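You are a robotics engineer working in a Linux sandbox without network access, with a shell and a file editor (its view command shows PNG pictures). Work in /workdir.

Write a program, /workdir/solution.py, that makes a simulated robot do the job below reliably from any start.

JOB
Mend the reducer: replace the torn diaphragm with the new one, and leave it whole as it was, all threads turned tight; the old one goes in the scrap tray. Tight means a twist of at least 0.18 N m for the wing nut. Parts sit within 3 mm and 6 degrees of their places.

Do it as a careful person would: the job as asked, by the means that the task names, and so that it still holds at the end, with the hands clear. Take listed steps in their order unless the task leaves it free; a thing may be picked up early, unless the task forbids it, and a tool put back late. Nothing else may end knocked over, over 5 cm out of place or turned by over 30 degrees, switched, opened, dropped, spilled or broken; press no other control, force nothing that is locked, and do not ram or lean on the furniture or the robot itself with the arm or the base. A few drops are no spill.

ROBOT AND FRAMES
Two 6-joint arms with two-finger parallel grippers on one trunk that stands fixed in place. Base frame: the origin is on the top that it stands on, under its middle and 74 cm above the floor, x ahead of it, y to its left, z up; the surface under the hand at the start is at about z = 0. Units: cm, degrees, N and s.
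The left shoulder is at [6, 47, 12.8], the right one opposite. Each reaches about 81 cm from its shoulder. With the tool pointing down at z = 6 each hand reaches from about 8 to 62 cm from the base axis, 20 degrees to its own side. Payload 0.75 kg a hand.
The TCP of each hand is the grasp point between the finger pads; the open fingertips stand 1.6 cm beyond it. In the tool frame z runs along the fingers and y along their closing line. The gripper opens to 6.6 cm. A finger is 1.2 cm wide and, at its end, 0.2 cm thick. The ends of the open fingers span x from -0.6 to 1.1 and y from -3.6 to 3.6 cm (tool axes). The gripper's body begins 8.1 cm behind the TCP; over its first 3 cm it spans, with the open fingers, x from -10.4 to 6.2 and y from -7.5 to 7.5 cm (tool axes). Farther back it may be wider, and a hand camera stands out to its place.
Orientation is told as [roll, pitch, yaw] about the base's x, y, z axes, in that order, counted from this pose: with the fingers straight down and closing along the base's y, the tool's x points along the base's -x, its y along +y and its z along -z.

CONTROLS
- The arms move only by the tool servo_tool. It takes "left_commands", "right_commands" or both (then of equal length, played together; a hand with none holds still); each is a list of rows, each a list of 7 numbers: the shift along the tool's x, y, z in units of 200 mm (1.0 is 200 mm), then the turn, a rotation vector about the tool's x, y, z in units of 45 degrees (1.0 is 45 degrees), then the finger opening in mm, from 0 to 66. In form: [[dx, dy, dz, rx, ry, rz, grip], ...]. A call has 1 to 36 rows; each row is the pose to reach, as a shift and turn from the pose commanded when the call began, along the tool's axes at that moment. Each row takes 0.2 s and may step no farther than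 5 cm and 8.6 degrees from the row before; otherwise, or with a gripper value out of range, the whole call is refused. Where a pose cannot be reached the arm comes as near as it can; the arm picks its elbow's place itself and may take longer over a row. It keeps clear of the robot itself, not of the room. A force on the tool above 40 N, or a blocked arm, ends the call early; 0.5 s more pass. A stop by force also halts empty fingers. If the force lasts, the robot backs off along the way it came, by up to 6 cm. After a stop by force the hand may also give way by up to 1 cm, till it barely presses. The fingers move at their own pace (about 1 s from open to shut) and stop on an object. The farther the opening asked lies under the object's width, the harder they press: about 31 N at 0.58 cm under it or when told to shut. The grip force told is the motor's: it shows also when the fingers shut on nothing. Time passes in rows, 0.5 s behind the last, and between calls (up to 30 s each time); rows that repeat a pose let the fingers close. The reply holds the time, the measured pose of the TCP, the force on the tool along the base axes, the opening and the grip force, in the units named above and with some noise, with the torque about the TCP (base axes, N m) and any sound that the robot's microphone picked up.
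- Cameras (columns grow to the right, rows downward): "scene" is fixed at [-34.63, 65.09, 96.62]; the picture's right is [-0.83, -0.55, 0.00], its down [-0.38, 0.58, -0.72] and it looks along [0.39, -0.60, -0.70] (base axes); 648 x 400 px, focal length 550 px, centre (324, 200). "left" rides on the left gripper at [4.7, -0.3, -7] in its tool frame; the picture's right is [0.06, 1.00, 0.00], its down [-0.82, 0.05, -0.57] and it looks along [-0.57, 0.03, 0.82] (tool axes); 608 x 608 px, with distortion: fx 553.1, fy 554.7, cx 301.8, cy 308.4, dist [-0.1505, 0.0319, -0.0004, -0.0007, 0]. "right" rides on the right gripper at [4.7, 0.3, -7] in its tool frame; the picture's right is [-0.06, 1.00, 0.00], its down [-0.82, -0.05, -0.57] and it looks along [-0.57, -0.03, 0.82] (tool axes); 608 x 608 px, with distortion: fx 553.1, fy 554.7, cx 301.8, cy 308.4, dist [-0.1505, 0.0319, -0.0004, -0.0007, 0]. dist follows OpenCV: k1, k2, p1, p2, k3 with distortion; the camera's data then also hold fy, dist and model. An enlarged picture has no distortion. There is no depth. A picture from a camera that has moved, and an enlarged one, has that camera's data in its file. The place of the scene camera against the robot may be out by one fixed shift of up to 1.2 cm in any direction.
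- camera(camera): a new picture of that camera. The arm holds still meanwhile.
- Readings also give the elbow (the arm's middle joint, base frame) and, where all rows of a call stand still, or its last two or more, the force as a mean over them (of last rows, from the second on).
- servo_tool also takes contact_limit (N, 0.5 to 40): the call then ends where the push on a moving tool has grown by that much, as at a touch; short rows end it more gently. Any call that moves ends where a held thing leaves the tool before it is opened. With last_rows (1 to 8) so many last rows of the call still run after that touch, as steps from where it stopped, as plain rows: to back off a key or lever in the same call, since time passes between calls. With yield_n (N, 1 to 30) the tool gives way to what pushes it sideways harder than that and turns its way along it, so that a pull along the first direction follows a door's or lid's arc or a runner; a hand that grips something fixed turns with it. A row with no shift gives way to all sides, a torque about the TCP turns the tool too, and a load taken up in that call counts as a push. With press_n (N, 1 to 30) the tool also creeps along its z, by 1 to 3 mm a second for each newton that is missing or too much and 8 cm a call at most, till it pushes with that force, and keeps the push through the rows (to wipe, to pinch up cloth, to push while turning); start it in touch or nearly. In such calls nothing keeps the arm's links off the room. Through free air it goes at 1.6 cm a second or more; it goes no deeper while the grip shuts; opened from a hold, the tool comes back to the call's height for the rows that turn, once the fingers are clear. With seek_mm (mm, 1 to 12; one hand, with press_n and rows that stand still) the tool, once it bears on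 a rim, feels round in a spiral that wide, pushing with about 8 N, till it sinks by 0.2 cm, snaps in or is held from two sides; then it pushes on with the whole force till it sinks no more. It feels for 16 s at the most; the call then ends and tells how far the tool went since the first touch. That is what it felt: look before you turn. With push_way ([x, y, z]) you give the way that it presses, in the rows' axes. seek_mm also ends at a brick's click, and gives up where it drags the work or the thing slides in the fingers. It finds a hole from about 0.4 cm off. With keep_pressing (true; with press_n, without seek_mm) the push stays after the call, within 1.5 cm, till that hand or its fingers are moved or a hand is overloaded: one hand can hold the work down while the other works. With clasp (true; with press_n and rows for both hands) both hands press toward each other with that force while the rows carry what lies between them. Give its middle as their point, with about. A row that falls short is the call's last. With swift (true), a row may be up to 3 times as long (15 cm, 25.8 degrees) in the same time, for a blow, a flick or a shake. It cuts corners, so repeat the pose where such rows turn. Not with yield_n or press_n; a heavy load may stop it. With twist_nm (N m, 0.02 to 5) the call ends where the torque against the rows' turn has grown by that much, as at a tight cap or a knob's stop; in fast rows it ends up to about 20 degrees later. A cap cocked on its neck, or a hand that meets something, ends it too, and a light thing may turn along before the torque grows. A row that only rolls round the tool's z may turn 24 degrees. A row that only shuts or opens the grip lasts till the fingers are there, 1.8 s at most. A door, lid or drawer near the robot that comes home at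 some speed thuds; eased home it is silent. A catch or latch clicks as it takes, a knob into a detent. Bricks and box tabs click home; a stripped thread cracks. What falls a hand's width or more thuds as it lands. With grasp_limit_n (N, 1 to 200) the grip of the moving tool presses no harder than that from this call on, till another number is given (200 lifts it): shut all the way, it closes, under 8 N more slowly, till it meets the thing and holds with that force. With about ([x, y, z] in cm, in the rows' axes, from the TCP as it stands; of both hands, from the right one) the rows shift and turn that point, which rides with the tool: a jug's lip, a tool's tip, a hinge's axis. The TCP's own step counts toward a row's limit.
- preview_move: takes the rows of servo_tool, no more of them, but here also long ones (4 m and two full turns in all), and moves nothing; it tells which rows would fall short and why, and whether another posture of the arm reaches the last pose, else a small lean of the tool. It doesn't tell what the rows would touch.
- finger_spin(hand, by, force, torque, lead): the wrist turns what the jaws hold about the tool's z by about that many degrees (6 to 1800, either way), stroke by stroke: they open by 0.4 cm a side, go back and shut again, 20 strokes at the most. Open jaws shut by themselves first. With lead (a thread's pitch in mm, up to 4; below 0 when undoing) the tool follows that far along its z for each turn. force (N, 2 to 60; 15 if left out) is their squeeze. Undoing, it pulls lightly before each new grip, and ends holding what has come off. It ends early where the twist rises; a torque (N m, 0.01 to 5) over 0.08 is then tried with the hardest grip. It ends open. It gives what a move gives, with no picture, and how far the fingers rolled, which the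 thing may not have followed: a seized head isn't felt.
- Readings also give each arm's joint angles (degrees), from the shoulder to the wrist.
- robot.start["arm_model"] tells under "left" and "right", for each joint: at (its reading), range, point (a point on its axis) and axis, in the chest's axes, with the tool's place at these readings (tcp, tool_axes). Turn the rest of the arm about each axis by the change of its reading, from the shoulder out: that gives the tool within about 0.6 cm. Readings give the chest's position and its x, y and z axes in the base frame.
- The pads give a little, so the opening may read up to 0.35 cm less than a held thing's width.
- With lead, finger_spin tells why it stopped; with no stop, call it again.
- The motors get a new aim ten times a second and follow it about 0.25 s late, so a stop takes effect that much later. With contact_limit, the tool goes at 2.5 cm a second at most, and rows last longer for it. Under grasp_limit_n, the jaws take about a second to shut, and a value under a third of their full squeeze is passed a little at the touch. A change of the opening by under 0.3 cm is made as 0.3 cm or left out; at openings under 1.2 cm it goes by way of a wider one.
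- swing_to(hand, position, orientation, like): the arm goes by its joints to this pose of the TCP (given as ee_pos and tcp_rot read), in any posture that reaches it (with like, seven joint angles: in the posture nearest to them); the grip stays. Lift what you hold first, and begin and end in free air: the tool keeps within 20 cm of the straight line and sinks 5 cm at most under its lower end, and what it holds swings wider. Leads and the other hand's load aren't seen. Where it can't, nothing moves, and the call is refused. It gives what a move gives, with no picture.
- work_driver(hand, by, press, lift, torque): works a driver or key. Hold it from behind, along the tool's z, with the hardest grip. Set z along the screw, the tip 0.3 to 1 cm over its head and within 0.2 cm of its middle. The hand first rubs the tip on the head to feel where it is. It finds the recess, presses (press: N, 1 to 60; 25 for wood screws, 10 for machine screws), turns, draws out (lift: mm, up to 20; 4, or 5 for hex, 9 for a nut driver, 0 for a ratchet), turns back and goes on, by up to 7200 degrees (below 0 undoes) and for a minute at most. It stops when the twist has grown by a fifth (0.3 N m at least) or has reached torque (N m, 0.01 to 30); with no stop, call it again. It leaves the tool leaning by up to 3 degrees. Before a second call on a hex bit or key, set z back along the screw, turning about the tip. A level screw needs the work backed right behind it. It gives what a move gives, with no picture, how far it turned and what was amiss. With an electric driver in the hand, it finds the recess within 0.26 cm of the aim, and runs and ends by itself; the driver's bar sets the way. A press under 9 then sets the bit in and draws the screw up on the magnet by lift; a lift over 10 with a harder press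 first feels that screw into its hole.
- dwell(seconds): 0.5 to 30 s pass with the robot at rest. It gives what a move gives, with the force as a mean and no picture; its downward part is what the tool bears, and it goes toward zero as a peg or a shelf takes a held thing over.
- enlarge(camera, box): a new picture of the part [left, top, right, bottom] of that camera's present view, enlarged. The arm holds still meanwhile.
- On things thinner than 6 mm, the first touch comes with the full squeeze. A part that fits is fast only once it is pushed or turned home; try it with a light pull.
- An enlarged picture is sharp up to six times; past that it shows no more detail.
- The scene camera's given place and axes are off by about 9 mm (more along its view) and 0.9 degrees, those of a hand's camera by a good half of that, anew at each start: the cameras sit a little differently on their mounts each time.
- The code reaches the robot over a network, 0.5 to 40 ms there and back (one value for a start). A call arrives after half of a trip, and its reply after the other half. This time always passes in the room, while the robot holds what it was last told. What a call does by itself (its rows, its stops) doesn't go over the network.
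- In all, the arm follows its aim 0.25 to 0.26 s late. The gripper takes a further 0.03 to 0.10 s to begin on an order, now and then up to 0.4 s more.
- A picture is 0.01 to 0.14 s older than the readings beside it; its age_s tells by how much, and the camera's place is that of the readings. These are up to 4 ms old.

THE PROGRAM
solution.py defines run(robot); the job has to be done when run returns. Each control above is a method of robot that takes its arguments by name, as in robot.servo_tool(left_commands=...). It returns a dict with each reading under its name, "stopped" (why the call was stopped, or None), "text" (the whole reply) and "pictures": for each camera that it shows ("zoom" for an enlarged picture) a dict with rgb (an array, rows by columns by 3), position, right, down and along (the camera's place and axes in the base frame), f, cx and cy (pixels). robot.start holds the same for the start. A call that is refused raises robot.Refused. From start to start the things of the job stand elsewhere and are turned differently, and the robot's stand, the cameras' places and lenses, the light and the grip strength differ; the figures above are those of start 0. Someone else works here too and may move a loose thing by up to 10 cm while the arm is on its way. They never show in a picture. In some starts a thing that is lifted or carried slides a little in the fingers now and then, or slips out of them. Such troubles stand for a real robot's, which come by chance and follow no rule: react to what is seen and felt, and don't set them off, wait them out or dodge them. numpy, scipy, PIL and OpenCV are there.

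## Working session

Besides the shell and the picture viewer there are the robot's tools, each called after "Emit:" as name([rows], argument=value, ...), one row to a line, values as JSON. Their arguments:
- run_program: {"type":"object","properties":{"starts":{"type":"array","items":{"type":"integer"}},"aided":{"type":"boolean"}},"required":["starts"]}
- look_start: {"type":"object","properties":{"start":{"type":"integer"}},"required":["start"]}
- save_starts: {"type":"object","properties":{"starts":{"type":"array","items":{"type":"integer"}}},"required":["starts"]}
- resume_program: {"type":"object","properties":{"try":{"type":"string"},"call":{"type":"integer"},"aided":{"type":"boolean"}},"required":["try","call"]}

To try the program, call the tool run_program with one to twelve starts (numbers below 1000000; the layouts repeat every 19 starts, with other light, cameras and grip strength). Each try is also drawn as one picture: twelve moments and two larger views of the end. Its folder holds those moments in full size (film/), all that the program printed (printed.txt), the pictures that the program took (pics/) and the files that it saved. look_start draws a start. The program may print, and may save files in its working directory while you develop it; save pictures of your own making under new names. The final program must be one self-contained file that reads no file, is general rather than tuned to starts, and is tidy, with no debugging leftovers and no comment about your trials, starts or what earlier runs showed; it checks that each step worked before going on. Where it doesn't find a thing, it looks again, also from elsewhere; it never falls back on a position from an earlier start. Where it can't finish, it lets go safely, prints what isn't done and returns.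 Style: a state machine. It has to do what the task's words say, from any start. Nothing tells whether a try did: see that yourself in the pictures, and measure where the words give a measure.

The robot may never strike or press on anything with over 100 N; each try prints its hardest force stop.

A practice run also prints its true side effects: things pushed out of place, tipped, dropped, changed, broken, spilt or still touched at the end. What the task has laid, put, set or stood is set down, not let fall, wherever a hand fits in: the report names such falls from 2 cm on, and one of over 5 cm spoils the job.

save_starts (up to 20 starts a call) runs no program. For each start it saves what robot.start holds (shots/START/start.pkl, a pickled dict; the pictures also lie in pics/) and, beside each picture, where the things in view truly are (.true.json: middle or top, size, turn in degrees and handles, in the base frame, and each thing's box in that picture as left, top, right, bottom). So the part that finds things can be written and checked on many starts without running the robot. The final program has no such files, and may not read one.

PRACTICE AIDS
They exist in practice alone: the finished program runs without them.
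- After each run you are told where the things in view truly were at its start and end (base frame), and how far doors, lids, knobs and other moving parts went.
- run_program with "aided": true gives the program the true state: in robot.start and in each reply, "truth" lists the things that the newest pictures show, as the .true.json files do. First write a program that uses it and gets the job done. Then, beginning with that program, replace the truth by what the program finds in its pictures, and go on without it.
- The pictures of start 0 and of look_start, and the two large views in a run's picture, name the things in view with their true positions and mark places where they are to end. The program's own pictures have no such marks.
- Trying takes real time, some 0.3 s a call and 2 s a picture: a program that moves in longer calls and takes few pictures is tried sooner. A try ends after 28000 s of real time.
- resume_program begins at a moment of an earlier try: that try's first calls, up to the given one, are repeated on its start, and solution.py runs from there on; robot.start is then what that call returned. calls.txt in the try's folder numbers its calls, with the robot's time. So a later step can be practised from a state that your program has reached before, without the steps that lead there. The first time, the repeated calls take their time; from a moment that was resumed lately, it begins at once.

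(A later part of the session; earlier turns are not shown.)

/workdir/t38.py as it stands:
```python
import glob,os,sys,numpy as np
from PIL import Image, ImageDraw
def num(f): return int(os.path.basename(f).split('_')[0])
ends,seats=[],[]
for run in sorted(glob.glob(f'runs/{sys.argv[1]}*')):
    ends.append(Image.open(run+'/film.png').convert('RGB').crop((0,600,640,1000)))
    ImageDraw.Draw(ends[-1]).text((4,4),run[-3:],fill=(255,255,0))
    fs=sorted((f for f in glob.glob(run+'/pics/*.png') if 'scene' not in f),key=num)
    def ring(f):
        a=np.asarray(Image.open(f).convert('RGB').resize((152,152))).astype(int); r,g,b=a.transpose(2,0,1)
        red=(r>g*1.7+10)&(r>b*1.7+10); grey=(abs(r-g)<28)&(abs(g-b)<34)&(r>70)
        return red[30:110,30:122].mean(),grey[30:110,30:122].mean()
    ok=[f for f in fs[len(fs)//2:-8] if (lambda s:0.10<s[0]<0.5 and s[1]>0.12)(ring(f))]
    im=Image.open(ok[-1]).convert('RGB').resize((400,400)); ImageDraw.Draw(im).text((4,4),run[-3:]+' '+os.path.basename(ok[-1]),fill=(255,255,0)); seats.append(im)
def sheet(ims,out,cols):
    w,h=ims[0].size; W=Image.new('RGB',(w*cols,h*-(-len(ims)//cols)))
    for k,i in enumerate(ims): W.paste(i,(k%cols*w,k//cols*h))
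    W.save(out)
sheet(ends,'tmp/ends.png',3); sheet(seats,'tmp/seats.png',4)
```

```bash
cd /workdir && python3 t38.py 067 && md5sum solution.py runs/067_start330/solution.py runs/066_start307/solution.py && grep -n "#" solution.py | grep -i "start\b\|trial\|run \|earlier\|seed\|debug" ; grep -c "" solution.py; cat runs/06[67]*/printed.txt | sort | uniq -c; grep -l "slipped" runs/06[67]*/printed.txt | wc -l; grep -l "no longer" runs/06[67]*/printed.txt | wc -l
```

```text
c421b9214e9c45c25635230defb825da  solution.py
c421b9214e9c45c25635230defb825da  runs/067_start330/solution.py
c421b9214e9c45c25635230defb825da  runs/066_start307/solution.py
822:        self.turns = 0.0                        # how far it has been run up its thread
1756
     24 The reducer is mended.
      2 Trouble in the step 'put the cover back': the cover is no longer where it was
      1 Trouble in the step 'put the cover back': the cover slipped out of the fingers
      2 Trouble in the step 'put the torn diaphragm in the scrap tray': the torn diaphragm slipped out of the fingers
      2 Trouble in the step 'put the wing nuts on their studs': the wing nut is no longer where it was
      3 Trouble in the step 'seat the new diaphragm': the new diaphragm is no longer where it was
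      1 Trouble in the step 'seat the new diaphragm': the new diaphragm slipped out of the fingers
4
7
```

View /workdir/tmp/seats.png

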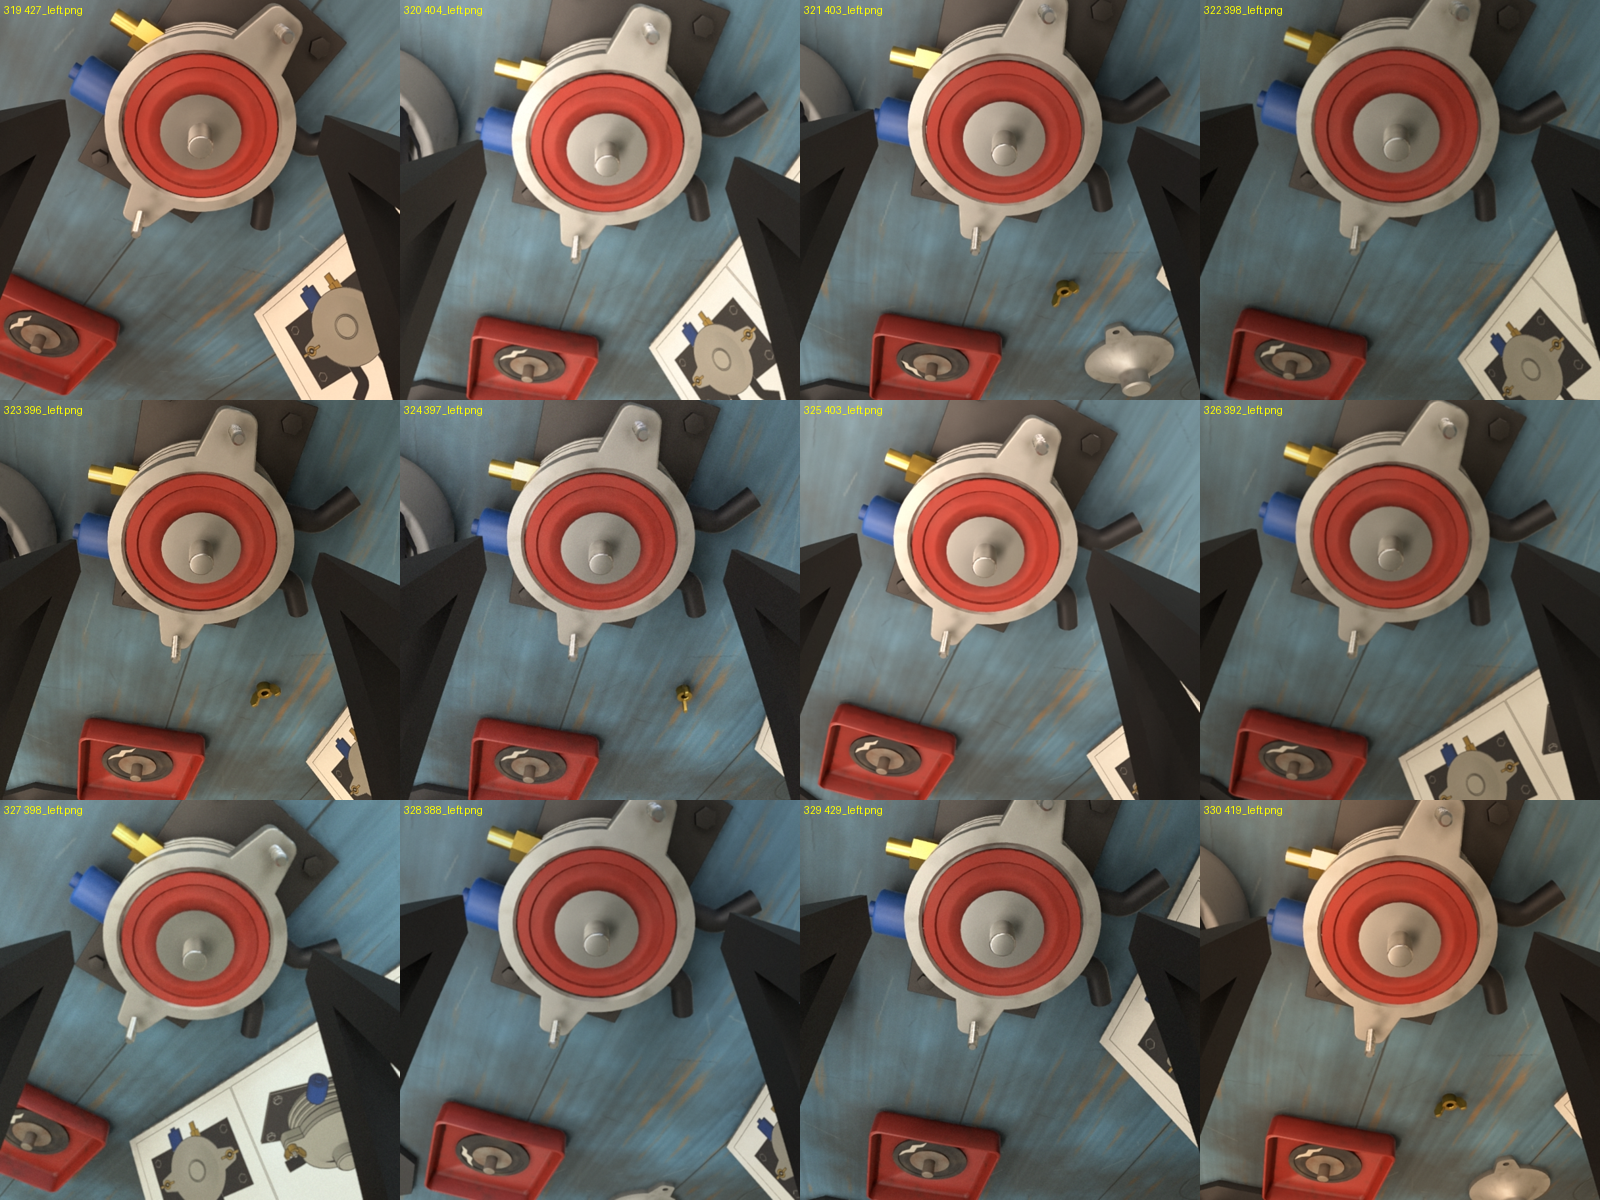

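View /workdir/tmp/ends.png

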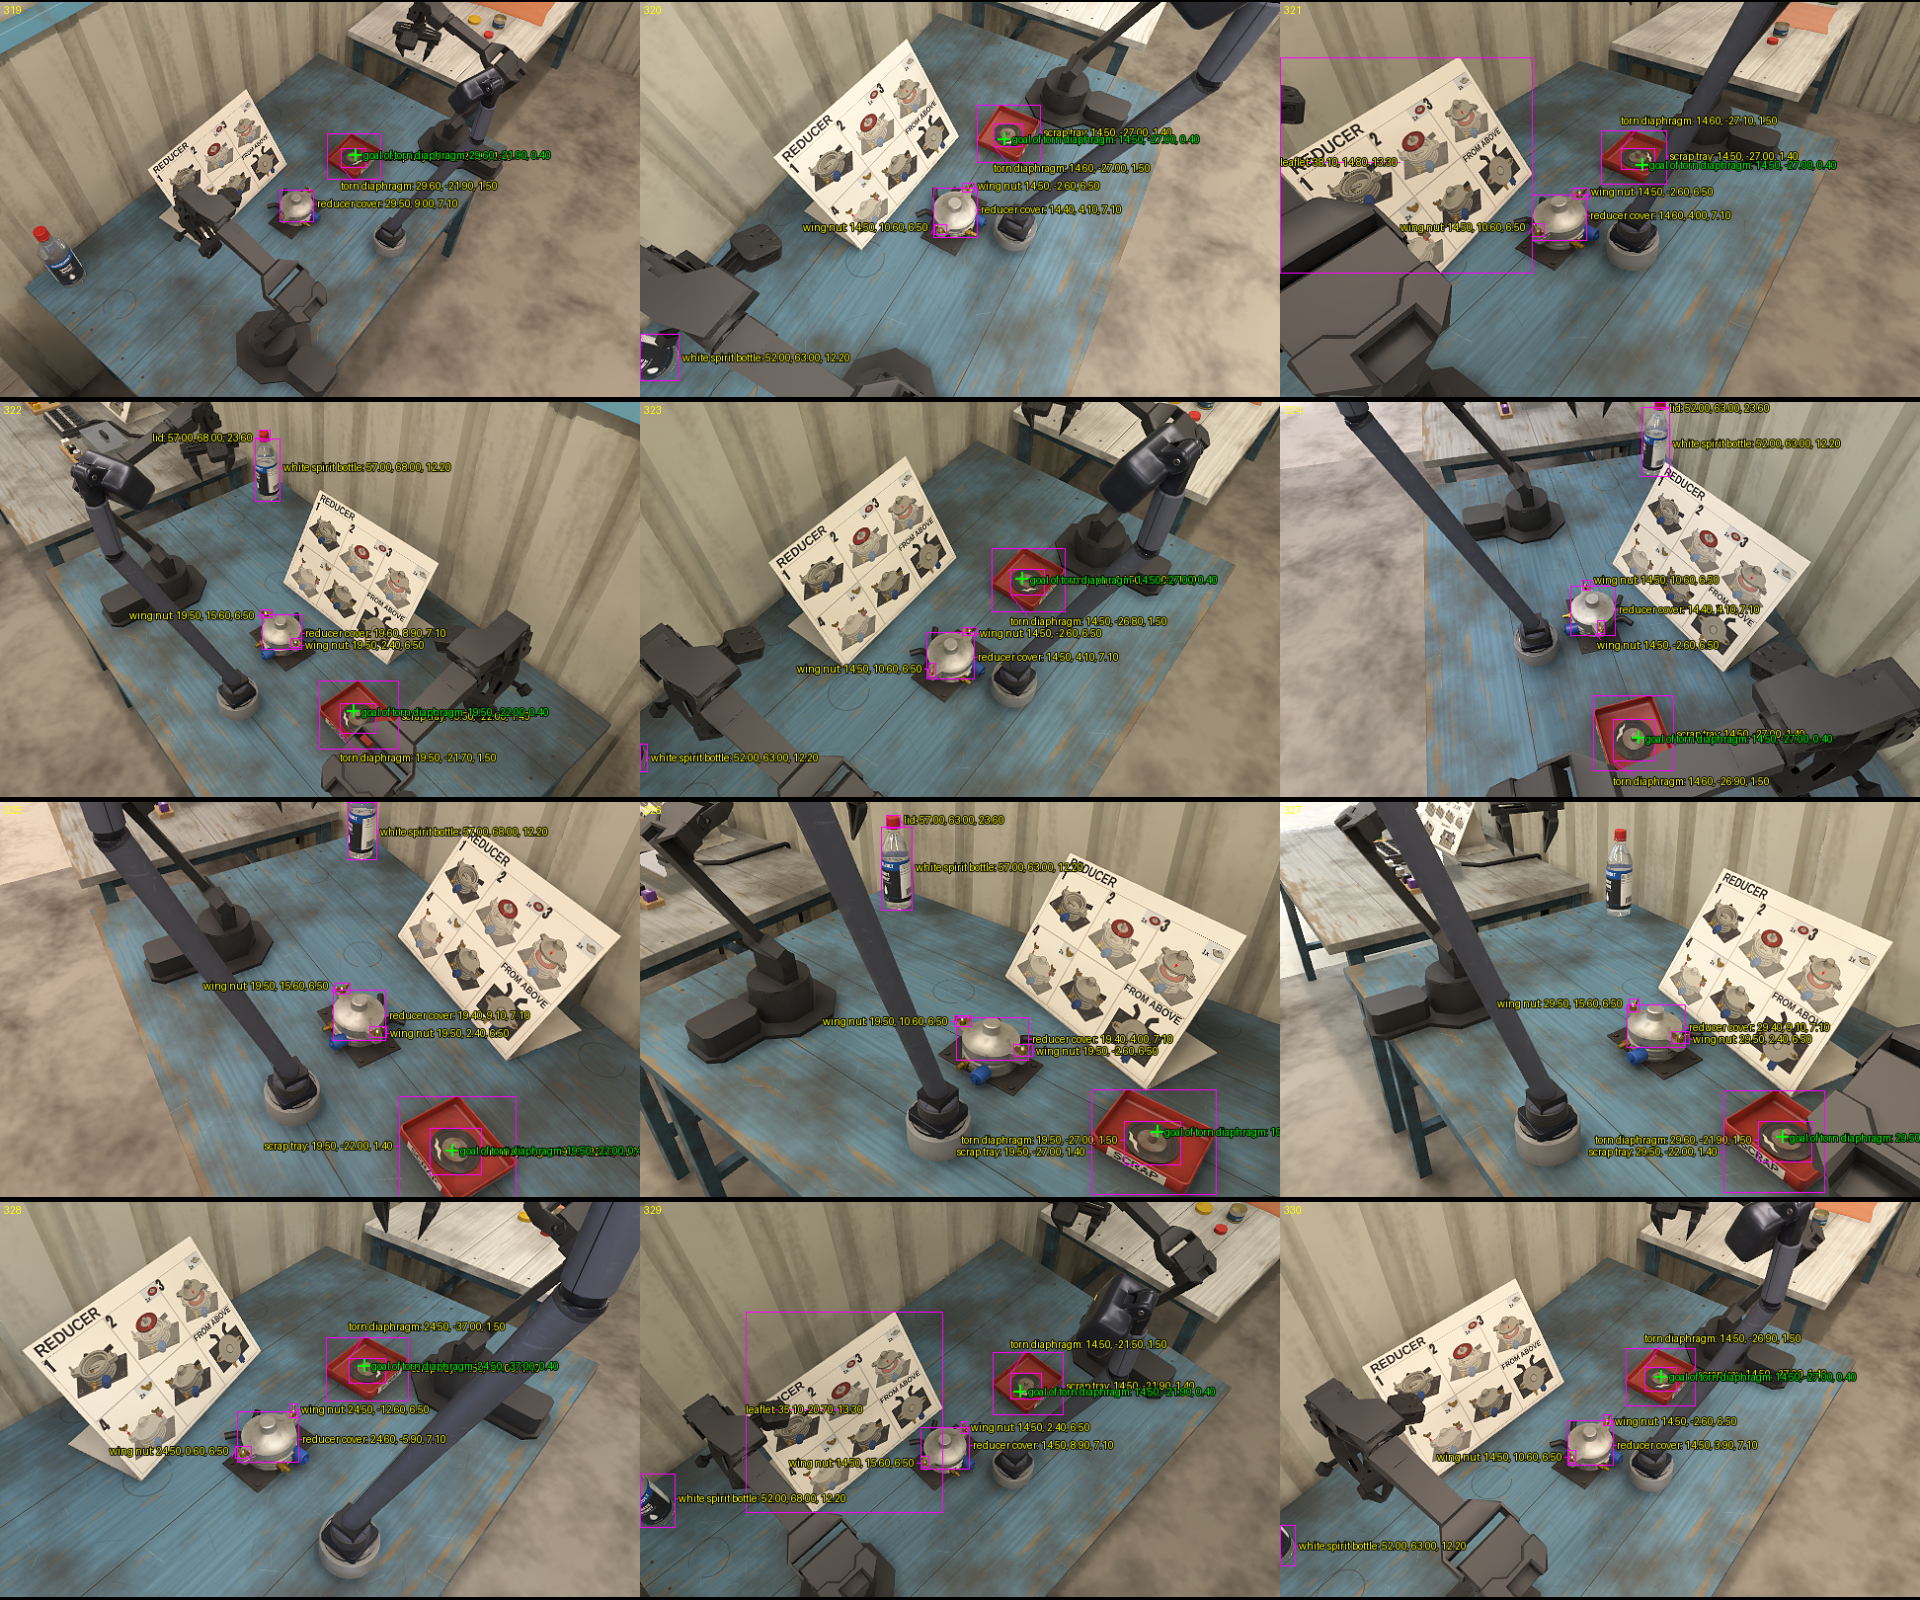

